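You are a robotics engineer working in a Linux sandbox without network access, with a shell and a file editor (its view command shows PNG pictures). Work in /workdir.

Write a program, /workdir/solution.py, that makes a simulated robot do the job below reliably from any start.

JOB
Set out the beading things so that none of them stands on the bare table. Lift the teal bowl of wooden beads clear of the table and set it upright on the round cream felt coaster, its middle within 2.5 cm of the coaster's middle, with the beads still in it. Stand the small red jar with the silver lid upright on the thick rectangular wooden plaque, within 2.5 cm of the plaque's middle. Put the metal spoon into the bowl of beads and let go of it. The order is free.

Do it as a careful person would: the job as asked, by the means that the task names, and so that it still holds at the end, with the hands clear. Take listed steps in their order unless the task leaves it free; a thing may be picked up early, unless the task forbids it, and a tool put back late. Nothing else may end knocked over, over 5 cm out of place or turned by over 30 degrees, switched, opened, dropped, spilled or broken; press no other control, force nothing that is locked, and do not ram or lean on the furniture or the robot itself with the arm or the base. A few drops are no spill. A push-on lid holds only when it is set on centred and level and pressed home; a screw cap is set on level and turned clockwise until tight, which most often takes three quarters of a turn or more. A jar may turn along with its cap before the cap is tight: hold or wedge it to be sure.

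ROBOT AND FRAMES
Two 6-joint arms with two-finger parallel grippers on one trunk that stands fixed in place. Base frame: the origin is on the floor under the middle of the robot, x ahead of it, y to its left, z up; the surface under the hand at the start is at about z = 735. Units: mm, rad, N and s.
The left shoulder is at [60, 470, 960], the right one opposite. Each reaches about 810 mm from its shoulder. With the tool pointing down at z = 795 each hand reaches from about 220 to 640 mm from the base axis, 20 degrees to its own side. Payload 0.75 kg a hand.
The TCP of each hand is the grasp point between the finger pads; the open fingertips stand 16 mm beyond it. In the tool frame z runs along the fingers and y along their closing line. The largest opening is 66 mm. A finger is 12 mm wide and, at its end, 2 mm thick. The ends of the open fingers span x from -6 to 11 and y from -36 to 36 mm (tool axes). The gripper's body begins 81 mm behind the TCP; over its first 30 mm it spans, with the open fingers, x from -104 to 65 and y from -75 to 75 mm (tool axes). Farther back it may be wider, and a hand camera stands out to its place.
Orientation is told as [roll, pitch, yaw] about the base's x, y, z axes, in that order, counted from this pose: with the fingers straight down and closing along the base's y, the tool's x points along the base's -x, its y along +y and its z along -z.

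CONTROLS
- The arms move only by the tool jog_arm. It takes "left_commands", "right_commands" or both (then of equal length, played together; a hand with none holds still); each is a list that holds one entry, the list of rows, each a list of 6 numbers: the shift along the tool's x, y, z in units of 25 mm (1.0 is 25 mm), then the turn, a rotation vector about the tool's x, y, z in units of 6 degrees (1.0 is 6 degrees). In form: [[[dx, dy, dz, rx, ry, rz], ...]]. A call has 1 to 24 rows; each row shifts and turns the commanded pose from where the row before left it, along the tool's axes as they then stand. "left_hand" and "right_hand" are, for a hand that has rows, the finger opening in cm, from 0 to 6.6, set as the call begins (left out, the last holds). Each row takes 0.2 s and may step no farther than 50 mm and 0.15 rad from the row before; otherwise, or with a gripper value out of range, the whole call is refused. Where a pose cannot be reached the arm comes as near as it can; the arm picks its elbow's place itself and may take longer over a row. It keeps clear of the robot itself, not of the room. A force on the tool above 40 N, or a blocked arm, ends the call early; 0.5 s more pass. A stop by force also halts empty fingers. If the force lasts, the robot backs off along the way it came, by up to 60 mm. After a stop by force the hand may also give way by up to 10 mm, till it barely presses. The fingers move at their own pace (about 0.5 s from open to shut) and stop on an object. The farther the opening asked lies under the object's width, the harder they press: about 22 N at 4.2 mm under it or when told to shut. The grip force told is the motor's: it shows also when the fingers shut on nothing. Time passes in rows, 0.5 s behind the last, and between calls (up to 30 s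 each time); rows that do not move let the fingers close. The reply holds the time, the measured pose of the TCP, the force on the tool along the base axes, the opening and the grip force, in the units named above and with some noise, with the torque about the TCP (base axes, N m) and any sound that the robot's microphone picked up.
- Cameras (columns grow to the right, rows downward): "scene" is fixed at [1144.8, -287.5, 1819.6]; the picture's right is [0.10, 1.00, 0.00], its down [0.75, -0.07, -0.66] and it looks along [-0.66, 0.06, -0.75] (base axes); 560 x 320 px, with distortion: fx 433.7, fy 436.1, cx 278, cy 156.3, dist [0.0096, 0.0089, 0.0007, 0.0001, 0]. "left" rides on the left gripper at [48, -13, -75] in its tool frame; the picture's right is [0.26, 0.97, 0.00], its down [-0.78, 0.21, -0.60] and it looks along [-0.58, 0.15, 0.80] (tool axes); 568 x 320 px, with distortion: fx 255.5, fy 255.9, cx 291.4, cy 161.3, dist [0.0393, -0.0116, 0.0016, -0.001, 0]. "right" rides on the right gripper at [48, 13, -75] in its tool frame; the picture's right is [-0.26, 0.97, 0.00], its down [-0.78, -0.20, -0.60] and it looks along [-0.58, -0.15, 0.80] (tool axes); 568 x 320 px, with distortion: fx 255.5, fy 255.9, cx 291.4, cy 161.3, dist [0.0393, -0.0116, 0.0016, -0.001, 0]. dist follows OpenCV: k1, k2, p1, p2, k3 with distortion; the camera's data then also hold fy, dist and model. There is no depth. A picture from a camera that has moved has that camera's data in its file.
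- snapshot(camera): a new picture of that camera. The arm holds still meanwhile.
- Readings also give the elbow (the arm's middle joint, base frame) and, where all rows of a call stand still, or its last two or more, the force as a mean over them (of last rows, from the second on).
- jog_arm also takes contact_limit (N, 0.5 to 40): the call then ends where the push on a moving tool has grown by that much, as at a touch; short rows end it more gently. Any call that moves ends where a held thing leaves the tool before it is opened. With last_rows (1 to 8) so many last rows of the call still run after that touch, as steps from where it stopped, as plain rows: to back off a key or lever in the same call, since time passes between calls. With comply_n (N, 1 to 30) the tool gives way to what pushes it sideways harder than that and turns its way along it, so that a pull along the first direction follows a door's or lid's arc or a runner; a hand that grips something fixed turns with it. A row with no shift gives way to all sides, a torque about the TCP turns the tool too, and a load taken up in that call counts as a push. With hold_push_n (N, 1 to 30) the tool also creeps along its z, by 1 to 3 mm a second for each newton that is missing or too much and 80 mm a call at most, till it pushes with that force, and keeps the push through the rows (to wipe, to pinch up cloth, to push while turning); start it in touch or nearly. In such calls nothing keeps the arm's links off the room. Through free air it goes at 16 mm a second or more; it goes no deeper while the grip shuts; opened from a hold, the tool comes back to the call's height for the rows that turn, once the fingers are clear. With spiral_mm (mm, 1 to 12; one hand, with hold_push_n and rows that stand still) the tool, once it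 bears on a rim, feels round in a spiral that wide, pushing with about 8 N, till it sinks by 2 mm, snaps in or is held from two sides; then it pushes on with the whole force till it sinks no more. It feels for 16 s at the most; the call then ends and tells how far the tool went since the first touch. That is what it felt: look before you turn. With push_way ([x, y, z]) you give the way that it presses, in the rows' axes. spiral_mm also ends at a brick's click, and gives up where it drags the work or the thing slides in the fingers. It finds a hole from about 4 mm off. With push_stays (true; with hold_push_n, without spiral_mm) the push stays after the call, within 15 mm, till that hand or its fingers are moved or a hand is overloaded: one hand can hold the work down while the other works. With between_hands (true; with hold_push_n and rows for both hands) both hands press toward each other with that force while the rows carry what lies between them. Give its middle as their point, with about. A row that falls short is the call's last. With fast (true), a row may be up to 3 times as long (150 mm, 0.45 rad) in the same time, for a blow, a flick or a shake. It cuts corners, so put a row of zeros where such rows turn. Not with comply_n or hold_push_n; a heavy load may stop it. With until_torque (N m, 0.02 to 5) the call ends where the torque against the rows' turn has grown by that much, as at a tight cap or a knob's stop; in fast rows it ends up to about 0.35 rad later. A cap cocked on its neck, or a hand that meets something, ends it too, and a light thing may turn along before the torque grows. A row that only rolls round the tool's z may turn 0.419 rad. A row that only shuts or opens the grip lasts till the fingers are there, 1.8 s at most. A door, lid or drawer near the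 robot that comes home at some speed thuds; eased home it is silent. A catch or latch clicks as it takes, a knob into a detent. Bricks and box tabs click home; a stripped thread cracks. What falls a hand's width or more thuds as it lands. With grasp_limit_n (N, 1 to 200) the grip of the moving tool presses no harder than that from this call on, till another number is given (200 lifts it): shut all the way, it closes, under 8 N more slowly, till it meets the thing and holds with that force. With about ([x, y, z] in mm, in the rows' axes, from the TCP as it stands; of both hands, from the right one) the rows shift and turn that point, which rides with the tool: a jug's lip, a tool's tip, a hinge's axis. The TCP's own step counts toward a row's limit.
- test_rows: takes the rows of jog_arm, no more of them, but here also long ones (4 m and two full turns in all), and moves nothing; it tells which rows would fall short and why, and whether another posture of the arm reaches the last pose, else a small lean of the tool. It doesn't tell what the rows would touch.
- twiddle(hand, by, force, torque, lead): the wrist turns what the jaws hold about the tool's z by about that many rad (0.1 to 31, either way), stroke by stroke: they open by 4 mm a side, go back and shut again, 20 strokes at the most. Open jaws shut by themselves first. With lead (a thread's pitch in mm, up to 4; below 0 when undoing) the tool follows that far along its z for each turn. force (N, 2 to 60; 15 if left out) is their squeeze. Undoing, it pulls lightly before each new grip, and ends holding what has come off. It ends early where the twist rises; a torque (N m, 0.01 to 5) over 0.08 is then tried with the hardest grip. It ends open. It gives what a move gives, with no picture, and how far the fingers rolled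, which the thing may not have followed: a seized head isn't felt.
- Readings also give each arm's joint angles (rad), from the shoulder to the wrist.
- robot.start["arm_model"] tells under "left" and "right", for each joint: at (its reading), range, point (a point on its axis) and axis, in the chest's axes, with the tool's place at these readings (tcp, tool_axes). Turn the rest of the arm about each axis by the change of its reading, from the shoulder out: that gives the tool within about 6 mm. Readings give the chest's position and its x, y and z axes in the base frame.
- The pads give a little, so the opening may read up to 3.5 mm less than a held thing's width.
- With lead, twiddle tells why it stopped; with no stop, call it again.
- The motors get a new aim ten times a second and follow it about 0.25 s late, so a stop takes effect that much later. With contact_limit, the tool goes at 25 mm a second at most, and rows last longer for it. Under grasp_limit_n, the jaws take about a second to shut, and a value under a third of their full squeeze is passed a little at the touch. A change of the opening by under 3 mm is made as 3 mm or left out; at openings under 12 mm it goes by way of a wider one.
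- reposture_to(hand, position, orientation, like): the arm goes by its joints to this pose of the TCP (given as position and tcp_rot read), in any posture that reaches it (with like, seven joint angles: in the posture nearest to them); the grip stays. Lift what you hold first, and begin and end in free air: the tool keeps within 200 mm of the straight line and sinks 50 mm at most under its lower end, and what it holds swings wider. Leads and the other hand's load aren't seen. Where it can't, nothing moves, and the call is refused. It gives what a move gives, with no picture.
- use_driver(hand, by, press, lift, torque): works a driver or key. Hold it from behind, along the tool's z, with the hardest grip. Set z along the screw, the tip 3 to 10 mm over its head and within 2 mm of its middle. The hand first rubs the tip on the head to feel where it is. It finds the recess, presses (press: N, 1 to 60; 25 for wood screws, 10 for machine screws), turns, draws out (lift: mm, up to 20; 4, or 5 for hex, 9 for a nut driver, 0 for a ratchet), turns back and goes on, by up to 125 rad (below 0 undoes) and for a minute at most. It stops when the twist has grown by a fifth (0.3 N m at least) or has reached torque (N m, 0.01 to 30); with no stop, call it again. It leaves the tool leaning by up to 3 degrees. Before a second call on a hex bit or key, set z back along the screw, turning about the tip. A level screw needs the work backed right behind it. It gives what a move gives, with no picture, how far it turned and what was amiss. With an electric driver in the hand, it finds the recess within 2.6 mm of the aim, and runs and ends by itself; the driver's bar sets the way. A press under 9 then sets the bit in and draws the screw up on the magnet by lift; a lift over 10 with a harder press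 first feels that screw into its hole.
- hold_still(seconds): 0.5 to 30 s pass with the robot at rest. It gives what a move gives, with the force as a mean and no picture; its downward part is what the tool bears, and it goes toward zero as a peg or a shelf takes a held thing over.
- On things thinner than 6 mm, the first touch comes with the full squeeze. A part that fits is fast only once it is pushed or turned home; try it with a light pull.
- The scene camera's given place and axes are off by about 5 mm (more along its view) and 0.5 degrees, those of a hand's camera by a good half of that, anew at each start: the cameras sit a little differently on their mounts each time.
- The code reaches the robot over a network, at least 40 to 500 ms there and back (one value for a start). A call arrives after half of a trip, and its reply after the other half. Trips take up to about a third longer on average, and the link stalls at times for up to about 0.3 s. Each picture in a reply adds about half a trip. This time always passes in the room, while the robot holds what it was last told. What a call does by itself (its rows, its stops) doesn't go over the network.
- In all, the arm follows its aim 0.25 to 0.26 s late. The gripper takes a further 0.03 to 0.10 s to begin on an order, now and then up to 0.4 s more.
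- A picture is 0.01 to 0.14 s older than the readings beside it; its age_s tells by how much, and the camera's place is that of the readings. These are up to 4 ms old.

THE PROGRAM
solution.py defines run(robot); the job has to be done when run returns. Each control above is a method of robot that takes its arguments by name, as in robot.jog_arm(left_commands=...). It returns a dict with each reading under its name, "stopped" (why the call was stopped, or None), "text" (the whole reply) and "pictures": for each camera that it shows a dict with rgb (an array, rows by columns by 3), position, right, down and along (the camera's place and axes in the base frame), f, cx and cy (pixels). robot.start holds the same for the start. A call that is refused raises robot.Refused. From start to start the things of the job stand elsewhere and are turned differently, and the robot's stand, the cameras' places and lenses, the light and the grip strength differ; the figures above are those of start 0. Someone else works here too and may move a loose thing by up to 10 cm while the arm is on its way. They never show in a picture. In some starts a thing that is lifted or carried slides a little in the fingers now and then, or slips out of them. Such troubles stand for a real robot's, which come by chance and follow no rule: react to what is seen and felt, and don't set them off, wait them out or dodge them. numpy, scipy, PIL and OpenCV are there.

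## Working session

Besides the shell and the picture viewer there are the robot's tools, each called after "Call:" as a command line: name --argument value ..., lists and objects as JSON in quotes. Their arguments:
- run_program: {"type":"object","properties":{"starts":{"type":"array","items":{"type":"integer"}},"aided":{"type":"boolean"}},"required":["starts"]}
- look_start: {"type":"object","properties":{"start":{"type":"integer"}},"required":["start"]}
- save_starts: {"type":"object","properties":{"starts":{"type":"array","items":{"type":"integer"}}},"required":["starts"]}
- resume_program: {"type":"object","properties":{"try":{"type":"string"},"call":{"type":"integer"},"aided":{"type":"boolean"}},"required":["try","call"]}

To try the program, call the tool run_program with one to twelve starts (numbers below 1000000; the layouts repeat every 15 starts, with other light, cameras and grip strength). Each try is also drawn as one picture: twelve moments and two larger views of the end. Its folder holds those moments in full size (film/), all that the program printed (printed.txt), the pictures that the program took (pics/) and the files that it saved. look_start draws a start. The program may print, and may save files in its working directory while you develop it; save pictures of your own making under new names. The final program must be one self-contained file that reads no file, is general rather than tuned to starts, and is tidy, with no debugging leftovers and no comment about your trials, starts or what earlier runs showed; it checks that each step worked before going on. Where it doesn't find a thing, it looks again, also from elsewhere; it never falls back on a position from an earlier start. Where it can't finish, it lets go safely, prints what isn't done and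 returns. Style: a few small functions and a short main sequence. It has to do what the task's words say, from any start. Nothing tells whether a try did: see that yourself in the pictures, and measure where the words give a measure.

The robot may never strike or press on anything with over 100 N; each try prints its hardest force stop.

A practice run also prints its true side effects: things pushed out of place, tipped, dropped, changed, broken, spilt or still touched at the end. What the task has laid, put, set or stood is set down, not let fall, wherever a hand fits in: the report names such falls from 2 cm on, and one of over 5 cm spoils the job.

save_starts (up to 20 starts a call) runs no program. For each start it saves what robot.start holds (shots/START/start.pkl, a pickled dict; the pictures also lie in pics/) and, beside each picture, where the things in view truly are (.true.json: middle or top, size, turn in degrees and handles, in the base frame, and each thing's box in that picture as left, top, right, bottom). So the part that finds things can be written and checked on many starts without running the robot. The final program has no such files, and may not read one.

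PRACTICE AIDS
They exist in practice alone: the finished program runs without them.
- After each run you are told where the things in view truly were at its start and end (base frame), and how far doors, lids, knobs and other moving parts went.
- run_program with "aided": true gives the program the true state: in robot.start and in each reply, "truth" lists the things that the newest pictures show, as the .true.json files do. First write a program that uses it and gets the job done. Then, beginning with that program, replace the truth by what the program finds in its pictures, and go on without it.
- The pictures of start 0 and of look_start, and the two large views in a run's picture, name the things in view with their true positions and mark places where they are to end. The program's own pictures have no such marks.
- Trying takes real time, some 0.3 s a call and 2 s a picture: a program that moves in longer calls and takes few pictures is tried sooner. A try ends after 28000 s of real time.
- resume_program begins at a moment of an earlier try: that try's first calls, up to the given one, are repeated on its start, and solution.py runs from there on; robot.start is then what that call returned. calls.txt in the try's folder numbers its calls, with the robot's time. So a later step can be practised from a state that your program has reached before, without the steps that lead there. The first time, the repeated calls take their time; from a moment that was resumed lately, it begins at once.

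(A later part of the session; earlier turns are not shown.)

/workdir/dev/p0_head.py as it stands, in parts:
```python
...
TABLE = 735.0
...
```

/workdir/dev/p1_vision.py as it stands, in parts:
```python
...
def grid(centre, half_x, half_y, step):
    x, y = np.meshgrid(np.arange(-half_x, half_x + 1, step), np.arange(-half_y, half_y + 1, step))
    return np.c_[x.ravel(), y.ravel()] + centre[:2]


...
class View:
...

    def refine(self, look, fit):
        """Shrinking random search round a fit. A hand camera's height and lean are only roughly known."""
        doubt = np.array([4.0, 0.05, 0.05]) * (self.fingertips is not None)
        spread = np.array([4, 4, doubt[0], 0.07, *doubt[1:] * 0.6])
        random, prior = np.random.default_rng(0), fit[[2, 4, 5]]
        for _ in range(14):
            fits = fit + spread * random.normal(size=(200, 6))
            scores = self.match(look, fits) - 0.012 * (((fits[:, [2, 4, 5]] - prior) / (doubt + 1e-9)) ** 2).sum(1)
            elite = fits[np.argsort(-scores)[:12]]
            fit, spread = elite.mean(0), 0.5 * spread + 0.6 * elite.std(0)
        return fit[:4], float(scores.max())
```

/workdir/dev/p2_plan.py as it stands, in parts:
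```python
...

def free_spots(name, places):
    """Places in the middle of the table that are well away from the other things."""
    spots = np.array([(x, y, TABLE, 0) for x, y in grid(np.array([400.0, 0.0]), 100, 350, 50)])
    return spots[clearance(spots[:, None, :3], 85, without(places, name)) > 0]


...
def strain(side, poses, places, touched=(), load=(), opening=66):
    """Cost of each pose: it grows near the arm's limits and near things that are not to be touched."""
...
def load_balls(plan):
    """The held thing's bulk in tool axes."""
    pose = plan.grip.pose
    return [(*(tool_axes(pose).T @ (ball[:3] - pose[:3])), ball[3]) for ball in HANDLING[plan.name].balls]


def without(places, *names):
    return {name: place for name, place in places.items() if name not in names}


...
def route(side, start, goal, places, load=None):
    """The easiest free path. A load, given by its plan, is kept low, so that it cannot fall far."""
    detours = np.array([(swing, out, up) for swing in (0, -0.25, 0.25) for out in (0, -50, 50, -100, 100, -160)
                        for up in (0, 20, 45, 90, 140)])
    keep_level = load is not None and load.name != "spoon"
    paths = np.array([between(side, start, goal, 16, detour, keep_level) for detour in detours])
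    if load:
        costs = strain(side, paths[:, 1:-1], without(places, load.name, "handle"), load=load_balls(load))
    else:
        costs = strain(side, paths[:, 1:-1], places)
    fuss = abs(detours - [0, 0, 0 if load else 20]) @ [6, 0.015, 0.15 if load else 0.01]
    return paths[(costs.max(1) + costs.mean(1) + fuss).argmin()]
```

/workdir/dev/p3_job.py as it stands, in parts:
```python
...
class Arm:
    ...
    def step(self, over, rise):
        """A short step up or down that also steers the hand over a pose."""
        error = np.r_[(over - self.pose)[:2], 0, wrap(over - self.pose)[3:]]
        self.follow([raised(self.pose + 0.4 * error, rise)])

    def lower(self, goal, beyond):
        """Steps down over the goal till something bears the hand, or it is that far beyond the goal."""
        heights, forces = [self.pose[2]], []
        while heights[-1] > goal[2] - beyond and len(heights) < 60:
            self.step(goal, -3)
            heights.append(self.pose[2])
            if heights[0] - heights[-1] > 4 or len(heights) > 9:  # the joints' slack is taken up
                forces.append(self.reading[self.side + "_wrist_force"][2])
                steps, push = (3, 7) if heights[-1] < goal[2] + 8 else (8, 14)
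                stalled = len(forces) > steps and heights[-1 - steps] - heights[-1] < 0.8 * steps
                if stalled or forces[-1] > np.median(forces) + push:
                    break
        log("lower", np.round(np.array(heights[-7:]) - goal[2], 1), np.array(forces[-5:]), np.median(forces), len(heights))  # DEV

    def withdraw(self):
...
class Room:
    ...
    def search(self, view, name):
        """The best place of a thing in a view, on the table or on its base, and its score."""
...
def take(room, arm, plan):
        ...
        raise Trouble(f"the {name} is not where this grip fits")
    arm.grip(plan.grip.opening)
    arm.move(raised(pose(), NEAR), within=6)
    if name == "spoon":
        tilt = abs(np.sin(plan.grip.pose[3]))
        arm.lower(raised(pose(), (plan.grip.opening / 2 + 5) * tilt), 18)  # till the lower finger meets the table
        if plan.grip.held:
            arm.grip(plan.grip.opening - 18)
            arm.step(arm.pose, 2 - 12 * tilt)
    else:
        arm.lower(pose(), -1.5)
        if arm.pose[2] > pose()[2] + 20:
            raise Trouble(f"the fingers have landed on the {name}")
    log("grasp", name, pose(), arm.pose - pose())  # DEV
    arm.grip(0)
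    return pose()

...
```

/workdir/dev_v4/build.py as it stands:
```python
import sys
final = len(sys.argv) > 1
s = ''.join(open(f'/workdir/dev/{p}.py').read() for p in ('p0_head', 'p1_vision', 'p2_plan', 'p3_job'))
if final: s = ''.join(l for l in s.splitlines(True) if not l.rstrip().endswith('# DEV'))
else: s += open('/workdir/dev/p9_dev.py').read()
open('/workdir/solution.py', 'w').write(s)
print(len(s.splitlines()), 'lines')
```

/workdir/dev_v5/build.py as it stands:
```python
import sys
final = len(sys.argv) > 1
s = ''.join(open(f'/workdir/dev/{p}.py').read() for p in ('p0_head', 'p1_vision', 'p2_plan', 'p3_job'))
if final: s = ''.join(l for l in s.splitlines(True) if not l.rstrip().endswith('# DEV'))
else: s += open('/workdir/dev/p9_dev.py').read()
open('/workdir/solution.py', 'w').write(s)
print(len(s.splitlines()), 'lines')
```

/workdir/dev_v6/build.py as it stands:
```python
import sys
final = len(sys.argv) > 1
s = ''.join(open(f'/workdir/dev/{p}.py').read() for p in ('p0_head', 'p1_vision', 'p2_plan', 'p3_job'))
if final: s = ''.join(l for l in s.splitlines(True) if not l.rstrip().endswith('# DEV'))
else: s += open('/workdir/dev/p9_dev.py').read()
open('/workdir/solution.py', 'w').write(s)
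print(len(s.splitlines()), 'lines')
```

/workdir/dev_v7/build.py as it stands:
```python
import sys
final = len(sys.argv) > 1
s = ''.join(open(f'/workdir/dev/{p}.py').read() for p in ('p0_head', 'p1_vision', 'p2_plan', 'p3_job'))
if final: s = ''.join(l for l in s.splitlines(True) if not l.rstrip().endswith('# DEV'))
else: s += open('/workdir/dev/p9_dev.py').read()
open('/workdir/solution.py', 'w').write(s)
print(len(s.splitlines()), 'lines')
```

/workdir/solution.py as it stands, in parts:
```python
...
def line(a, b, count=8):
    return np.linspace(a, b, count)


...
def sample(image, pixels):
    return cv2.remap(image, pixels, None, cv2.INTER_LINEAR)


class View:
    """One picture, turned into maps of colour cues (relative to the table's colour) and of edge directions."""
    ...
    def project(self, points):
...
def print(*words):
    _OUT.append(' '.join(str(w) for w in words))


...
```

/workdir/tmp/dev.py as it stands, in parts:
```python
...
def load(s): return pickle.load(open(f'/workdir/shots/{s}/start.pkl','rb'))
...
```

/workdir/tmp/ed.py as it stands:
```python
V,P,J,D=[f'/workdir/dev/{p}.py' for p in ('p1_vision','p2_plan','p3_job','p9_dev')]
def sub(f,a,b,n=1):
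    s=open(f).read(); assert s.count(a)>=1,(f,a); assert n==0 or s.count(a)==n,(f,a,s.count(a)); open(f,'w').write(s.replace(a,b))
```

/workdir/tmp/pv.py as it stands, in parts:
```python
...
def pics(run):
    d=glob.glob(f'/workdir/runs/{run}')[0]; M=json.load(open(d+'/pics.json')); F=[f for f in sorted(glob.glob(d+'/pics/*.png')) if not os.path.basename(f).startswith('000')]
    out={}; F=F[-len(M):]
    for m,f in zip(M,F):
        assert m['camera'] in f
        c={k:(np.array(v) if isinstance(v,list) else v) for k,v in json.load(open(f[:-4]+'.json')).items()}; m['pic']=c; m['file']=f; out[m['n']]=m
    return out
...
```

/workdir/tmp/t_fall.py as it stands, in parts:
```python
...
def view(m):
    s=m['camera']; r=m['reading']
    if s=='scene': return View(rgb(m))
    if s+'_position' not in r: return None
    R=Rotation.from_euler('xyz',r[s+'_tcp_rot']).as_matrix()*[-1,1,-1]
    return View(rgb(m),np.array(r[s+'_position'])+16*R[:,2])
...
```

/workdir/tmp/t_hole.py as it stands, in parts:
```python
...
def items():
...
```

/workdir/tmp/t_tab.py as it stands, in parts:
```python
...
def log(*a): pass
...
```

```bash
cd /workdir; cp dev_v7/final.py solution.py; cd tmp; python sm.py 031 | cut -c1-330; cd ../runs; grep -n "STOP" -B7 -A4 031_start125/log.txt | cut -c1-230; echo; awk '/plan spoon/{f=1} f' 031_start127/log.txt | grep -v "^search" | cut -c1-210 | head -90
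```

```text
031_start124 calls 297 Fmax 35 jar 2 bowl 10 spoon 31 
  jar/r2 pl:0.98[-2,1] ja:0.85[1,2] ja:0.94[-1,1] grasp+1 put+3 ja:0.81[1,4] 
  bowl/r0 co:0.83[3,-1] bo:1.05[-1,0] bo:1.0[0,3] grasp+0 put-5 bo:0.83[2,2] 
  spoon/l12* sp:1.42[6,0] sp:1.36[3,-1] grasp+7 put-2 trace:spoon 0.98 err [3.2 -2.5] 
  spoon/r1 bo:0.95[-1,5] sp:1.39[-2,12] sp:1.35[1,15] grasp+2 put-3 ha:0.61
031_start125 calls 288 Fmax 30 jar 10 bowl 11 spoon 31 
  jar/r2 pl:1.06[-4,-3] ja:0.91[-2,14] ja:0.88[-2,10] grasp-1 put-1 ja:0.81[4,2] 
  bowl/r0 co:0.74[4,-1] bo:0.97[-1,-2] bo:0.96[4,-1] grasp+1 put-2 bo:0.86[9,5] 
  spoon/r14* sp:1.44[-5,-3] sp:1.41[0,-6] grasp+5 put+3 
  spoon/r2 bo:0.94[-7,5] sp:1.37[-8,4] sp:1.37[-6,7] grasp+1 put-6 ha:0.57
031_start127 calls 315 Fmax 27 jar 6 bowl 5 spoon 564 
  jar/r1 pl:1.01[7,0] ja:0.74[1,4] ja:0.87[-4,7] grasp-1 put+2 ja:0.74[7,2] 
  bowl/l1 co:0.86[0,-7] bo:1.15[-5,-3] bo:1.04[-5,-2] grasp+1 put-2 bo:1.04[-2,-2] 
  spoon/r14* sp:1.47[7,7] sp:1.38[4,9] grasp+5 put-0 <<234 MOVED spoon [294.0,-286.0,710.0] [-144.0,-317.0,8.0] 31.0 172.0>> <<240 Trying again: what is left is out of sight or out of reach>> <<251 Trying again: what is left is out of sight or out of reach>> <<262 Trying again: what is left is out of sight or out of reach>> <<27
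  spoon/l3133 <<300 Trying again: what is left is out of sight or out of reach>> 
  spoon/l3130 <<301 Trying again: what is left is out of sight or out of reach>> 
  spoon/l3132 <<302 Trying again: what is left is out of sight or out of reach>> 
  spoon/l3137 <<303 Trying again: what is left is out of sight or out of reach>> 
  spoon/l3131 <<304 Trying again: what is left is out of sight or out of reach>> 
  spoon/l3131 <<305 Trying again: what is left is out of sight or out of reach>> 
  spoon/l3132 <<306 Trying again: what is left is out of sight or out of reach>> 
  spoon/l3134 <<307 Trying again: what is left is out of sight or out of reach>> 
  spoon/l3133 <<308 Trying again: what is left is out of sight or out of reach>> 
  spoon/l3141 <<309 Trying again: what is left is out of sight or out of reach>> 
  spoon/l3132 <<310 Trying again: what is left is out of sight or out of reach>> 
  spoon/l3139 <<311 Trying again: what is left is out of sight or out of reach>> 
  spoon/l3139 <<312 Trying again: what is left is out of sight or out of reach>> 
  spoon/l3144 <<313 Trying again: what is left is out of sight or out of reach>> 
  spoon/l3139 <<314 Trying again: what is left is out of sight or out of reach>> <<315 Not done: spoon>>
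299-  #242 r t329.8 n1 [355.3, -195.2, 764.6] [  0   0 114] F [2.2, 3.4, 4.9] w 32.0 0.1  
300-  #243 r t330.8 n1 [354.3, -196.2, 761.1] [  0   0 114] F [-1.5, -1.8, 4.7] w 32.0 0.0  
301-  #244 r t331.8 n1 [353.8, -196.7, 757.9] [  0   0 114] F [-0.8, 0.3, 4.7] w 32.0 0.1  
302-  #245 r t332.7 n1 [353.5, -197.3, 754.4] [  0   0 114] F [-3.4, -2.1, 6.2] w 32.0 0.1  
303-  #246 r t333.7 n1 [353.4, -197.3, 752.6] [  0   0 114] F [-6.1, -3.5, 8.6] w 32.2 0.7  
304-  #247 r t334.7 n1 [353.6, -197.2, 752.5] [  0   0 114] F [-11.0, -10.1, 16.1] w 32.8 1.7  
305-lower [15.7 13.6 10.1  6.9  3.4  1.6  1.5] [ 4.7  4.7  6.2  8.6 16.1] 4.9 21 
306:  #248 r t335.7 n4 [350.1, -198.9, 752.3] [  1   0 114] F [1.5, 2.7, 0.6] w 23.8 0.7  STOP stopped in row 1 (right hand): the force on the tool passed its limit at 48 N (the readings are from after the stop); the commanded pos
307-  #249 r t337.3 n4 [349.3, -199.1, 752.3] [  1   0 114] F [-2.1, -0.7, 0.5] w 13.5 0.1  
308-  #250 r t338.3 n1 [349.3, -199.0, 752.3] [  1   0 114] F [1.8, 1.5, -1.5] w 13.5 0.0  
309-grasp spoon [ 354.59 -196.19  751.      0.      0.      1.99] [-5.29 -2.81  1.3   0.02  0.    0.01] 
310-  #251 r t340.1 n4 [348.8, -199.5, 752.4] [  1   0 114] F [-1.5, -0.9, -0.6] w 5.2 22.1 HELD spoon [-9. -3.  9.] tilt 13 

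plan spoon right 13.8 [11.4   0.68 12.82] [  8.   -36.   180.   208.83 300.  ] [ 300. -250.  735.    0.] off [-3.8  3.3  0.   0. ] 
  #159 r t198.8 n16 [578.5, -137.0, 858.9] [  5 -19  27] F [-19.0, -12.2, -0.8] w 65.8 0.0  
#160 snap right 
sight spoon [646.3  -79.77 735.     3.68] 1.47  err [7.3 7.2] z 0.0 tyaw -151.0
  #161 r t201.1 n6 [601.4, -111.9, 804.0] [  7 -23  28] F [-19.4, -12.4, 3.6] w 65.8 0.0  
#162 snap right 
sight spoon [642.89 -77.71 735.     3.69] 1.38  err [3.9 9.3] z 0.0 tyaw -151.0
  #163 r t203.1 n4 [603.1, -110.9, 804.3] [  7 -24  28] F [-9.9, -6.8, 3.1] w 31.9 0.0  
  #164 r t204.6 n4 [631.9, -86.3, 806.3] [ 10 -35  25] F [-19.4, -12.8, 4.6] w 31.9 0.1  
  #165 r t205.4 n1 [632.7, -84.2, 803.5] [ 10 -36  25] F [-20.3, -13.5, 4.3] w 31.9 0.0  
  #166 r t206.3 n1 [632.7, -84.1, 801.0] [ 10 -35  25] F [-16.1, -9.8, 5.2] w 31.9 0.0  
  #167 r t207.1 n1 [633.2, -83.8, 797.2] [ 10 -35  25] F [-20.8, -13.0, 5.3] w 31.9 0.0  
  #168 r t208.0 n1 [633.9, -83.4, 796.4] [ 10 -36  25] F [-4.3, -3.0, 4.3] w 31.9 0.0  
  #169 r t208.8 n1 [634.0, -82.9, 794.1] [ 10 -36  25] F [-6.9, -3.6, 5.5] w 31.9 0.0  
  #170 r t209.7 n1 [634.4, -82.9, 791.6] [ 10 -36  25] F [-3.8, -1.8, 5.4] w 31.9 0.1  
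  #171 r t210.5 n1 [634.1, -82.7, 789.3] [ 10 -36  25] F [-0.5, -1.1, 4.1] w 31.9 0.1  
  #172 r t211.4 n1 [634.3, -82.4, 787.9] [ 10 -36  25] F [3.8, 3.2, 4.0] w 31.9 0.0  
  #173 r t212.2 n1 [633.7, -83.4, 783.5] [ 10 -36  26] F [-6.7, -3.7, 3.8] w 31.9 0.1  
  #174 r t213.1 n1 [633.0, -83.9, 780.1] [ 10 -36  26] F [2.4, 1.1, 5.9] w 31.9 0.0  
  #175 r t213.9 n1 [633.5, -84.6, 776.3] [ 10 -36  25] F [-0.9, -1.8, 4.5] w 31.9 0.0  
  #176 r t214.8 n1 [633.3, -85.4, 772.0] [ 10 -36  25] F [-18.4, -10.3, 5.0] w 31.9 0.2  
  #177 r t215.6 n1 [631.8, -85.0, 767.6] [ 10 -35  25] F [-15.0, -9.2, 5.0] w 31.9 0.1  
  #178 r t216.5 n1 [632.6, -84.6, 764.5] [ 10 -35  25] F [-21.0, -12.0, 6.0] w 31.9 0.2  
  #179 r t217.3 n1 [634.0, -83.6, 764.5] [ 10 -36  25] F [-7.7, -3.7, 5.3] w 31.9 0.1  
  #180 r t218.2 n1 [632.7, -83.8, 759.2] [ 10 -35  26] F [-16.5, -9.6, 5.9] w 31.9 0.0  
  #181 r t219.0 n1 [632.3, -83.9, 755.6] [ 10 -35  26] F [-17.1, -10.1, 7.5] w 31.9 0.1  
  #182 r t219.9 n1 [633.6, -83.6, 755.4] [ 10 -36  25] F [-17.8, -11.4, 8.4] w 31.7 0.1  
  #183 r t220.7 n1 [634.3, -83.1, 755.5] [ 10 -36  25] F [-15.4, -8.1, 8.3] w 31.7 0.1  
  #184 r t221.6 n1 [635.1, -83.0, 755.4] [ 10 -36  25] F [-16.0, -10.0, 11.2] w 31.6 0.1  
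lower [13.8 13.8  8.5  4.9  4.7  4.8  4.7] [ 5.9  7.5  8.4  8.3 11.2] 5.3 21 
  #185 r t223.2 n4 [636.5, -85.0, 753.3] [ 10 -36  25] F [-20.4, -12.3, 10.3] w 13.5 0.1  
  #186 r t224.1 n1 [636.6, -85.0, 753.3] [ 10 -36  25] F [-16.3, -10.7, 9.8] w 13.5 0.0  
grasp spoon [633.48 -84.2  747.82   0.14  -0.63   0.54] [ 3.12 -0.8   5.48  0.   -0.01  0.  ] 
  #187 r t225.7 n4 [636.5, -84.6, 752.9] [ 10 -36  25] F [-16.3, -10.6, 8.5] w 5.2 23.6 HELD spoon [  5. -11.   8.] tilt 2 
  #188 r t227.4 n5 [630.4, -87.8, 774.1] [ 10 -34  25] F [21.6, 13.6, -9.1] w 5.3 23.6 HELD spoon [  5. -11.   8.] tilt 1 
  #189 r t228.6 n3 [634.6, -83.2, 805.9] [ 10 -36  25] F [16.1, 10.1, -8.8] w 5.3 24.0 HELD spoon [  5. -11.   8.] tilt 2 
  #190 r t232.5 n16 [427.7, -190.8, 850.1] [  7 -28  69] F [11.1, 7.8, -5.5] w 5.3 23.9 HELD spoon [ 5. -6.  4.] tilt 3 
  #191 r t236.3 n16 [316.0, -254.2, 803.1] [  6 -36 116] F [0.3, 0.9, 3.5] w 5.3 24.1 HELD spoon [ 4. -8.  2.] tilt 7 
  #192 r t237.3 n2 [306.0, -259.6, 786.3] [ 10 -36 115] F [-2.4, -0.3, 3.9] w 5.3 24.0 HELD spoon [ 4. -8.  2.] tilt 6 
#193 snap scene {'bowl': (375, -97, 775, 0), 'coaster': (371, -94, 741, 0), 'jar': (608, -264, 784, 0), 'plaque': (604, -260, 743, 0), 'spoon': (313, -258, 780, 6)}
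  #194 r t238.7 n1 [305.0, -260.4, 782.9] [ 10 -36 114] F [0.2, -0.5, 4.8] w 5.3 24.3 HELD spoon [ 4. -8.  3.] tilt 6 
  #195 r t239.5 n1 [304.6, -260.4, 779.5] [ 11 -36 114] F [0.3, -0.3, 5.6] w 5.3 23.9 HELD spoon [ 4. -8.  2.] tilt 6 
  #196 r t240.3 n1 [305.6, -259.7, 777.9] [ 10 -36 114] F [2.6, 1.5, 3.9] w 5.3 24.1 HELD spoon [ 5. -8.  3.] tilt 6 
  #197 r t241.2 n1 [306.9, -259.6, 775.0] [ 10 -36 114] F [3.0, -0.6, 4.8] w 5.3 24.6 HELD spoon [ 5. -8.  3.] tilt 6 
  #198 r t242.0 n1 [306.1, -259.9, 771.5] [ 10 -36 114] F [1.5, -1.1, 6.3] w 5.3 24.1 HELD spoon [ 4. -8.  2.] tilt 6 
  #199 r t242.9 n1 [304.2, -260.3, 767.6] [ 10 -36 114] F [-5.8, -3.7, 4.3] w 5.3 24.2 HELD spoon [ 5. -8.  3.] tilt 6 
  #200 r t243.7 n1 [303.2, -260.5, 764.7] [ 10 -36 114] F [-4.5, -1.2, 5.6] w 5.3 24.2 HELD spoon [ 5. -8.  3.] tilt 6 
  #201 r t244.6 n1 [303.3, -260.2, 761.2] [ 10 -36 114] F [-7.9, -3.2, 6.5] w 5.3 23.8 HELD spoon [ 5. -9.  3.] tilt 6 
  #202 r t245.4 n1 [304.4, -260.1, 757.9] [ 10 -36 114] F [-7.6, -3.0, 6.6] w 5.3 24.0 HELD spoon [ 4. -8.  3.] tilt 6 
  #203 r t246.4 n1 [307.8, -259.1, 755.7] [  9 -36 114] F [-0.8, -1.7, 3.7] w 5.3 23.9 HELD spoon [ 5. -9.  2.] tilt 6 
  #204 r t247.2 n1 [307.1, -259.9, 752.6] [  9 -35 114] F [-2.3, -2.4, 4.6] w 5.3 24.5 HELD spoon [ 5. -9.  3.] tilt 6 
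  #205 r t248.3 n1 [306.9, -259.9, 749.5] [ 10 -35 114] F [-5.3, -2.5, 5.9] w 5.2 24.0 HELD spoon [ 4. -9.  2.] tilt 3 
  #206 r t249.1 n1 [306.0, -259.4, 747.4] [ 10 -36 114] F [-5.5, -4.1, 8.2] w 5.2 24.0 HELD spoon [ 5. -8.  2.] tilt 1 
  #207 r t250.0 n1 [306.8, -258.1, 747.4] [ 10 -36 114] F [-9.2, -5.6, 16.5] w 5.2 24.1 HELD spoon [ 5. -8.  2.] tilt 2 
lower [13.4 10.1  7.9  4.8  1.7 -0.4 -0.4] [ 3.7  4.6  5.9  8.2 16.5] 5.6 15 
put spoon [ 306.3  -259.53  747.82    0.14   -0.63    2.09] [ 0.5   1.43 -0.42 -0.   -0.01 -0.  ] 
  #208 r t250.9 n4 [302.2, -260.1, 749.4] [ 11 -37 114] F [-0.9, -0.9, -5.1] w 27.7 0.0  STOP stopped in row 1 (right hand): the force on the tool passed its limit at 50 N (the readings are from after the stop)
  #209 r t252.6 n4 [300.9, -261.1, 749.4] [ 11 -37 114] F [-3.0, -3.2, 5.6] w 30.9 0.0  
  #210 r t253.4 n1 [300.6, -261.2, 749.7] [ 12 -37 114] F [3.5, 1.6, -8.4] w 31.9 0.0  
  #211 r t254.3 n1 [301.9, -260.4, 756.4] [ 12 -36 114] F [7.0, 3.0, -10.7] w 32.0 0.1  
  #212 r t255.1 n1 [302.0, -260.7, 762.7] [ 12 -36 114] F [6.2, 2.6, -10.9] w 32.0 0.0  
  #213 r t256.0 n1 [301.6, -260.1, 770.4] [ 11 -36 114] F [8.7, 4.0, -10.8] w 32.0 0.0  
  #214 r t256.8 n1 [301.3, -260.9, 777.8] [ 11 -36 115] F [9.6, 4.3, -10.3] w 32.0 0.0  
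  #215 r t257.7 n1 [300.4, -260.7, 784.8] [ 11 -36 114] F [7.9, 4.3, -9.3] w 32.0 0.0  
  #216 r t258.5 n1 [299.9, -261.2, 791.0] [ 11 -37 114] F [6.7, 4.5, -9.1] w 32.0 0.0  
  #217 r t259.4 n1 [300.0, -261.7, 798.0] [ 11 -37 114] F [5.5, 3.9, -8.9] w 32.0 0.0  
  #218 r t260.2 n1 [300.9, -261.6, 805.1] [ 11 -37 114] F [8.1, 4.3, -9.2] w 32.0 0.1  
  #219 r t261.1 n1 [300.6, -262.0, 812.2] [ 11 -37 114] F [8.3, 4.6, -8.5] w 32.0 0.1  
  #220 r t261.9 n1 [300.2, -262.5, 819.7] [ 12 -36 114] F [4.3, 2.7, -9.0] w 32.0 0.1  
  #221 r t262.8 n1 [299.7, -261.8, 825.9] [ 12 -36 114] F [2.9, 0.8, -8.2] w 32.0 0.1  
  #222 r t263.6 n1 [299.0, -261.9, 832.5] [ 11 -37 114] F [1.6, 2.2, -8.8] w 32.0 0.0  
  #223 r t264.4 n1 [298.9, -261.8, 839.1] [ 11 -37 114] F [-1.0, -0.6, -9.0] w 32.0 0.1  
  #224 r t265.3 n1 [299.5, -261.3, 846.1] [ 11 -37 115] F [-2.1, -1.0, -9.8] w 32.0 0.2  
  #225 r t269.1 n16 [331.7, -353.3, 980.4] [  8 -24  65] F [4.4, 0.9, -5.0] w 32.0 0.0  
  #226 r t273.0 n16 [327.0, -445.5, 1070.9] [  1 -25  20] F [0.6, 0.6, -5.7] w 32.0 0.0  
  #227 r t274.6 n4 [327.3, -446.0, 1072.4] [  1 -25  19] F [3.5, 0.5, -2.3] w 66.0 0.0  
#228 snap scene {'bowl': (375, -97, 775, 0), 'coaster': (371, -94, 741, 0), 'jar': (608, -264, 784, 0), 'plaque': (604, -260, 743, 0), 'spoon': (291, -285, 711, 69)}
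  #229 l t280.7 n16 [361.7, 323.5, 1088.1] [ -7 -10 -20] F [-9.9, 5.4, -8.9] w 65.8 0.2  
  #230 l t284.5 n16 [328.0, 171.0, 1067.6] [  1   5 -20] F [-10.2, 12.1, -9.8] w 65.8 0.0  
#231 snap scene {'bowl': (375, -97, 775, 0), 'coaster': (371, -94, 741, 0), 'jar': (608, -264, 784, 0), 'plaque': (604, -260, 743, 0), 'spoon': (290, -286, 711, 65)}
#232 snap left 
  #233 l t290.4 n16 [364.6, 316.9, 1084.4] [ -5  -8 -20] F [12.7, -7.1, 7.1] w 65.8 0.0  
  #234 l t294.2 n16 [332.3, 445.3, 1069.0] [ -1 -24 -20] F [9.6, -1.5, 7.3] w 65.8 0.1  
MOVED spoon [294.0, -286.0, 710.0] [-144.0, -317.0, 8.0] 31.0 172.0
  #235 r t298.1 n16 [360.2, -321.2, 1094.4] [  5 -10  20] F [-9.5, -5.1, -8.1] w 66.0 0.1  heard=thud, thud 
  #236 r t301.9 n16 [332.4, -170.2, 1071.6] [-1  4 20] F [-10.4, -12.2, -8.5] w 66.0 0.2  
#237 snap scene {'bowl': (375, -97, 775, 0), 'coaster': (371, -94, 741, 0), 'jar': (608, -264, 784, 0), 'plaque': (604, -260, 743, 0), 'spoon': (-144, -317, 8, 176)}
#238 snap right 
  #239 r t307.7 n16 [365.3, -317.9, 1086.2] [ 5 -8 20] F [11.6, 6.0, 7.3] w 66.0 0.1  
  #240 r t311.5 n16 [331.5, -446.6, 1067.5] [  1 -24  20] F [9.1, 0.8, 6.3] w 66.0 0.0  
```

View /workdir/runs/031_start127/film.png

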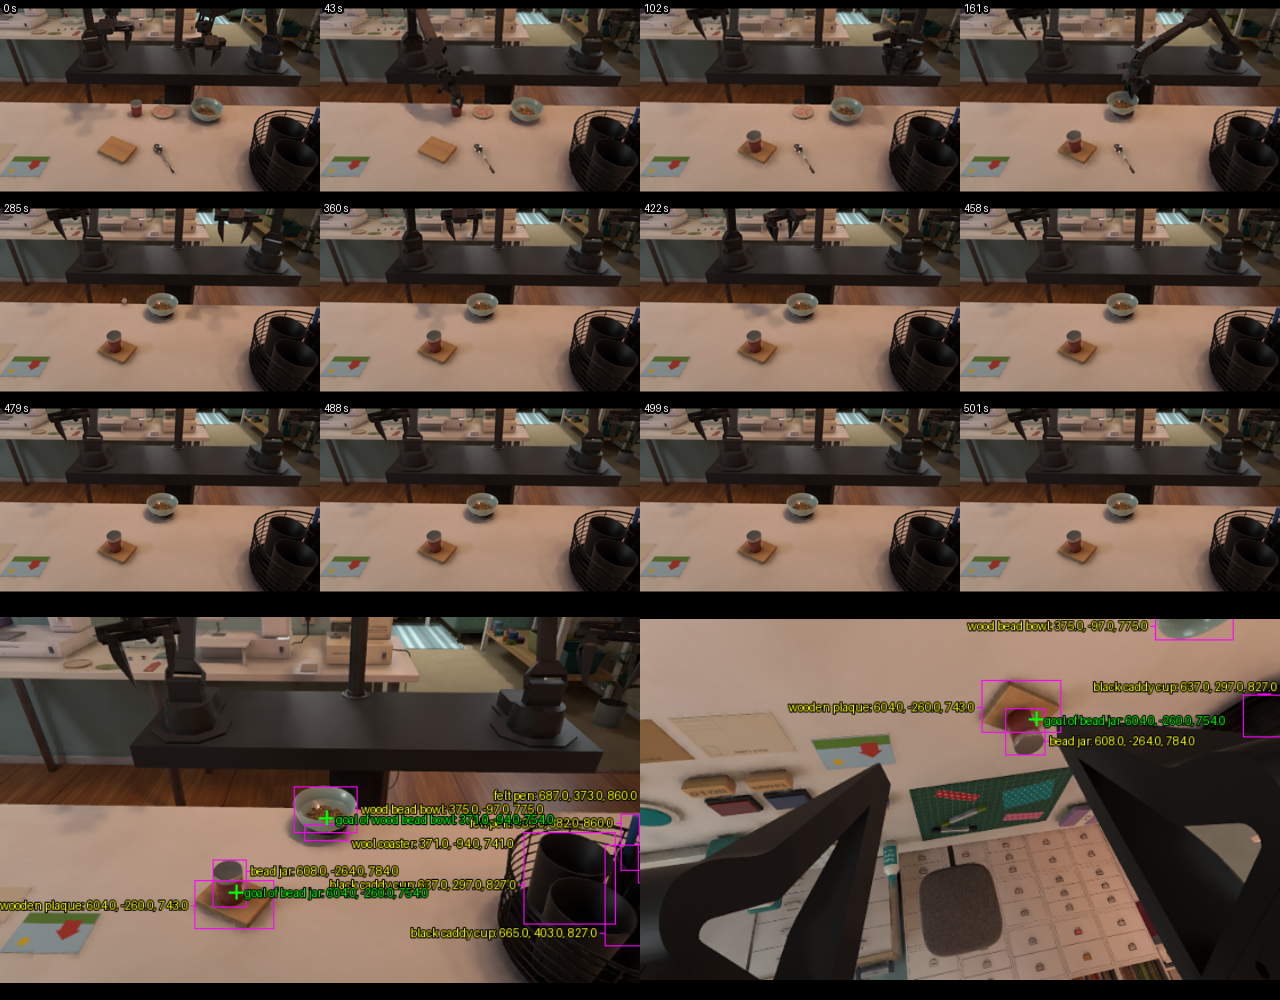

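```bash
cd /workdir/runs; for f in 02[1-9]*/log.txt 03*/log.txt; do grep -H "STOP.*force" -B3 $f | grep -v "^--" | sed 's/stopped in row 1 (.*hand): the force on the tool passed its limit//; s/(the readings.*//; s/\/log.txt//' | cut -c1-150; done | head -70
cd ../tmp; cat > t_edge.py <<'E'
import sys,glob,pickle,json; sys.path.insert(0,'/workdir')
import solution as S; from solution import np
out={}
for k in range(75):
    s=pickle.load(open(f'/workdir/shots/{k}/start.pkl','rb')); v=S.View(s['pictures']['scene'])
    xs=np.arange(150,451,5); L=np.array([S.line((x,-400,735),(x,400,735),40) for x in xs])
    m=S.sample(v.cues['plain'],v.project(L)).mean(1)
    e=xs[np.argmax(m>0.3)]; i=np.argmax(m>0.3)
    out.setdefault(k%15,[]).append(f'{e} ({m[:max(i-3,1)].max():.2f}|{m[i+3:].min():.2f})')
for k,o in out.items(): print(k,*o)
E
python t_edge.py
```

```text
031_start125-  #246 r t333.7 n1 [353.4, -197.3, 752.6] [  0   0 114] F [-6.1, -3.5, 8.6] w 32.2 0.7  
031_start125-  #247 r t334.7 n1 [353.6, -197.2, 752.5] [  0   0 114] F [-11.0, -10.1, 16.1] w 32.8 1.7  
031_start125-lower [15.7 13.6 10.1  6.9  3.4  1.6  1.5] [ 4.7  4.7  6.2  8.6 16.1] 4.9 21 
031_start125:  #248 r t335.7 n4 [350.1, -198.9, 752.3] [  1   0 114] F [1.5, 2.7, 0.6] w 23.8 0.7  STOP  at 48 N 
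031_start127-  #207 r t250.0 n1 [306.8, -258.1, 747.4] [ 10 -36 114] F [-9.2, -5.6, 16.5] w 5.2 24.1 HELD spoon [ 5. -8.  2.] tilt 2 
031_start127-lower [13.4 10.1  7.9  4.8  1.7 -0.4 -0.4] [ 3.7  4.6  5.9  8.2 16.5] 5.6 15 
031_start127-put spoon [ 306.3  -259.53  747.82    0.14   -0.63    2.09] [ 0.5   1.43 -0.42 -0.   -0.01 -0.  ] 
031_start127:  #208 r t250.9 n4 [302.2, -260.1, 749.4] [ 11 -37 114] F [-0.9, -0.9, -5.1] w 27.7 0.0  STOP  at 50 N 
0 190 (0.00|0.63) 185 (0.08|0.66) 195 (0.01|0.72) 200 (0.02|0.67) 190 (0.00|0.68)
1 180 (0.20|0.60) 195 (0.02|0.64) 195 (0.23|0.71) 195 (0.00|0.65) 200 (0.24|0.59)
2 160 (0.11|0.32) 190 (0.02|0.81) 215 (0.11|0.79) 190 (0.00|0.80) 210 (0.11|0.77)
3 245 (0.02|0.80) 250 (0.07|0.82) 255 (0.09|0.81) 250 (0.00|0.81) 230 (0.08|0.83)
4 195 (0.03|0.67) 150 (0.36|0.37) 200 (0.00|0.80) 155 (0.23|0.00) 150 (0.42|0.44)
5 200 (0.07|0.73) 205 (0.02|0.71) 195 (0.24|0.76) 245 (0.02|0.83) 190 (0.19|0.72)
6 265 (0.17|0.74) 250 (0.04|0.81) 255 (0.02|0.86) 245 (0.01|0.86) 245 (0.03|0.81)
7 290 (0.09|0.75) 295 (0.21|0.70) 310 (0.02|0.77) 295 (0.07|0.57) 305 (0.07|0.56)
8 255 (0.05|0.66) 250 (0.04|0.79) 240 (0.29|0.77) 255 (0.01|0.76) 150 (0.40|0.31)
9 250 (0.27|0.82) 250 (0.10|0.90) 240 (0.12|0.89) 240 (0.11|0.88) 255 (0.14|0.83)
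10 205 (0.06|0.71) 200 (0.00|0.64) 185 (0.00|0.76) 195 (0.00|0.87) 200 (0.01|0.79)
11 255 (0.01|0.82) 250 (0.00|0.63) 150 (0.42|0.39) 235 (0.00|0.87) 245 (0.00|0.78)
12 185 (0.01|0.57) 155 (0.20|0.35) 210 (0.03|0.57) 195 (0.14|0.59) 195 (0.00|0.70)
13 155 (0.25|0.32) 185 (0.06|0.75) 195 (0.27|0.83) 190 (0.00|0.60) 195 (0.13|0.83)
14 200 (0.14|0.82) 195 (0.12|0.60) 175 (0.12|0.73) 195 (0.11|0.74) 195 (0.12|0.78)
```

```bash
cd /workdir/tmp; cat > t_edge.py <<'E'
import sys,glob,pickle,json; sys.path.insert(0,'/workdir')
import solution as S; from solution import np
out={}
for k in range(75):
    s=pickle.load(open(f'/workdir/shots/{k}/start.pkl','rb')); v=S.View(s['pictures']['scene'])
    xs=np.arange(150,451,5); L=np.array([S.line((x,-400,735),(x,400,735),40) for x in xs])
    m=S.sample(v.cues['plain'],v.project(L)).mean(1)
    out.setdefault(k%15,[]).append('/'.join(str(xs[np.cumsum(t-m).argmax()]) for t in (.45,.55)))
for k,o in out.items(): print(k,*o)
E
python t_edge.py; cd ../runs; grep -h "^plan" 02[1-9]*/log.txt 03*/log.txt | grep -v None | sed 's/.*\] \[ *\([0-9]*\)\. .*735.*/\1/' | sort | uniq -c; grep -H "^plan spoon" 02[1-9]*/log.txt 03*/log.txt | grep "\[ *300\. " | cut -c1-160; cat ../tmp/t_tab.py
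```

```text
0 190/190 185/185 190/190 200/200 190/190
1 180/180 190/190 195/195 190/195 200/200
2 190/190 190/190 210/210 185/190 210/210
3 240/245 250/250 250/250 245/245 225/225
4 195/195 170/175 195/195 185/185 165/175
5 200/200 205/205 190/195 240/240 185/190
6 260/260 250/250 250/255 240/240 245/245
7 290/290 290/290 305/310 290/295 300/305
8 250/250 245/250 240/240 255/255 210/215
9 250/250 250/250 240/240 235/240 255/255
10 200/205 195/200 180/185 190/195 200/200
11 255/255 245/245 230/235 235/235 240/240
12 180/180 200/200 205/210 190/190 190/190
13 185/190 185/185 190/195 185/190 195/195
14 195/195 195/195 175/175 190/190 195/195
      1 0
      7 300
      9 350
      5 400
      3 450
      3 500
      1 660
029_start109/log.txt:plan spoon left 11.4 [ 9.26 -1.7  13.7 ] [ 16.    27.     0.   229.31  90.  ] [300. -50. 735.   0.] off [ 2.14 -4.7   0.    0.  ] 
029_start112/log.txt:plan spoon right 11.0 [11.4  -0.   12.94] [  0.   -36.   180.   210.39 315.  ] [ 300. -250.  735.    0.] off [-16.31 -13.8    0.     0.  ] 
029_start113/log.txt:plan spoon left 6.1 [-0.74  0.87 14.12] [ -8.    27.     0.   156.77  30.  ] [300.   0. 735.   0.] off [-0.5   4.85  0.    0.  ] 
029_start115/log.txt:plan spoon left 5.4 [-15.5    1.08  15.65] [  8.    -9.   180.   104.21  60.  ] [300. -50. 735.   0.] off [-1.99 -7.75  0.    0.  ] 
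029_start115/log.txt:plan spoon left 16.7 [-10.74   2.45  13.02] [ 24.   -27.   180.   115.41  30.  ] [ 300. -100.  735.    0.] off [-0.55 -9.92  0.    0.  ] 
031_start124/log.txt:plan spoon left 12.2 [11.4  -1.33 12.44] [ 16.    36.     0.   227.67  75.  ] [300. -50. 735.   0.] off [-16.36   4.24   0.     0.  ] 
031_start127/log.txt:plan spoon right 13.8 [11.4   0.68 12.82] [  8.   -36.   180.   208.83 300.  ] [ 300. -250.  735.    0.] off [-3.8  3.3  0.   0. ] 
from t_loc2 import true_places
exec(''.join(open(f'/workdir/dev/{p}.py').read() for p in ('p0_head','p1_vision','p2_plan','p3_job')))
from multiprocessing import Pool
def log(*a): pass
class R: setbacks=0; offset=0
def one(s):
    r=R(); r.places=P=true_places(s); out=[]
    for n in ('jar','bowl','spoon'):
        p=best_plan(r,n); out.append(f"{p.side[0]}{p.cost:.0f}"+('' if p.spot is None else '*' if p.grip.held else 'D'))
        if n!='spoon': P[n]=P[HANDLING[n].base]+[0,0,HANDLING[n].rest[2],0]
    return f"{s}:"+','.join(out)
if __name__=='__main__': print(*Pool(2).map(one,range(15)))
```

```bash
cd /workdir/tmp; python - <<'E'
from ed import *
sub(V,'''    def refine(self, look, fit):''','''    def table_edge(self):
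        """The x from which on the table's bare top shows."""
        xs = np.arange(150, 451, 5)
        across = np.array([line((x, -400, TABLE), (x, 400, TABLE), 40) for x in xs])
        return xs[np.cumsum(0.55 - sample(self.cues["plain"], self.project(across)).mean(1)).argmax()]

    def refine(self, look, fit):''')
sub(P,'''def free_spots(name, places):
    """Places in the middle of the table that are well away from the other things."""
    spots = np.array([(x, y, TABLE, 0) for x, y in grid(np.array([400.0, 0.0]), 100, 350, 50)])''','''def free_spots(name, places, edge):
    """Places on the table that are well away from its near edge and from the other things."""
    spots = np.array([(x, y, TABLE, 0) for x, y in grid(np.array([edge + 195.0, 0.0]), 100, 350, 50)])''')
sub(J,'''free_spots(name, places)''','''free_spots(name, places, room.scene.table_edge())''')
sub(P,'''"""The easiest free path. A load, given by its plan, is kept low, so that it cannot fall far."""''','''"""The easiest free path. A load, given by its plan, is kept low and over the table, so that it cannot fall far."""''')
sub(P,'''        costs = strain(side, paths[:, 1:-1], without(places, load.name, "handle"), load=load_balls(load))
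''','''        costs = strain(side, paths[:, 1:-1], without(places, load.name, "handle"), load=load_balls(load))
        costs += np.maximum(min(start[0], goal[0]) - paths[:, 1:-1, 0], 0) / 5
''')
sub(J,'''                if stalled or forces[-1] > np.median(forces) + push:
                    break
''','''                if stalled or forces[-1] > np.median(forces) + push:
                    self.step(self.pose, 4)  # eases the push, so that the fingers can move freely
                    break
''')
sub(J,'''arm.step(arm.pose, 2 - 12 * tilt)''','''arm.step(arm.pose, -1 - 12 * tilt)  # closing has lifted the lower finger''')
E
cd ..; python dev/build.py; cd tmp
sed -i 's/^class R: setbacks=0; offset=0/EDGE=[200,200,200,250,200,200,250,300,250,250,200,250,200,200,200]\nclass R:\n    setbacks=0; offset=0\n    @property\n    def scene(self): return self\n    def table_edge(self): return self.edge/; s/r=R(); r.places/r=R(); r.edge=EDGE[s%15]+int(sys.argv[1]); r.places/; 1i import sys' t_tab.py
for e in -15 0 20; do python t_tab.py $e; done
cat > t_edge2.py <<'E'
from t_fall import *
EDGE=[200,200,200,250,200,200,250,300,250,250,200,250,200,200,200]
import re
for d in sorted(glob.glob('/workdir/runs/02[58-9]_*')+glob.glob('/workdir/runs/031_*')):
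    k=int(d.split('start')[1]); P=pics(os.path.basename(d))
    E=[view(m).table_edge()-EDGE[k%15] for m in P.values() if m['camera']=='scene' and not any(m['reading'].get(s+'_grip_force',0)>8 for s in ('left','right'))][:12]
    X=[float(re.search(r'\[([-\d.]+),',l).group(1)) for l in open(d+'/log.txt') if 'HELD' in l]
    print(d[14:],min(E),max(E),'held x - edge',round(min(X)-EDGE[k%15]))
E
python t_edge2.py
```

```text
1022 lines
0:r1,r1,r2 1:r1,r0,r3 2:r1,r0,r6 3:r7,r0,l5* 4:r1,r0,l12* 5:r2,r0,r14* 6:r4,l1,l7 7:r1,l1,r13* 8:r1,r0,l8 9:r2,l2,l6* 10:r2,r0,l5* 11:r1,l1,l14 12:r2,r0,r3 13:r4,l1,l3 14:r2,r1,l5D
0:r1,r1,r2 1:r1,r0,r3 2:r1,r0,r6 3:r7,r0,l5* 4:r1,r0,l12* 5:r2,r0,r14* 6:r4,l1,l7 7:r1,l1,r13* 8:r1,r0,l8 9:r2,l2,l6* 10:r2,r0,l5* 11:r1,l1,l14 12:r2,r0,r3 13:r4,l1,l3 14:r2,r1,l5D
0:r1,r1,r2 1:r1,r0,r3 2:r1,r0,r6 3:r7,r0,l5* 4:r1,r0,l13* 5:r2,r0,r14* 6:r4,l1,l7 7:r1,l1,r13* 8:r1,r0,l8 9:r2,l2,l15 10:r2,r0,l5* 11:r1,l1,l14 12:r2,r0,r3 13:r4,l1,l3 14:r2,r1,l5DTraceback (most recent call last):
  File "/workdir/tmp/t_edge2.py", line 7, in <module>
    X=[float(re.search(r'\[([-\d.]+),',l).group(1)) for l in open(d+'/log.txt') if 'HELD' in l]
                                                             ~~~~^^^^^^^^^^^^^^
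FileNotFoundError: [Errno 2] No such file or directory: '/workdir/runs/025_start102/log.txt'
```

```bash
cd /workdir/tmp; sed -i 's/02\[58-9\]/02[8-9]/' t_edge2.py; python t_edge2.py
```

```text
028_start0 -10 -10 held x - edge 76
028_start3 -10 -5 held x - edge 42
028_start5 0 0 held x - edge 66
028_start7 -10 -10 held x - edge 24
028_start8 0 0 held x - edge 32
029_start108 -15 -10 held x - edge 39
029_start109 -10 -10 held x - edge 72
029_start110 -15 -15 held x - edge 70
029_start111 -5 -5 held x - edge 42
029_start112 10 10 held x - edge 23
029_start113 0 0 held x - edge 30
029_start114 15 15 held x - edge 50
029_start115 0 0 held x - edge 36
031_start124 10 10 held x - edge 76
031_start125 -5 -5 held x - edge 67
031_start127 -5 0 held x - edge 3
```

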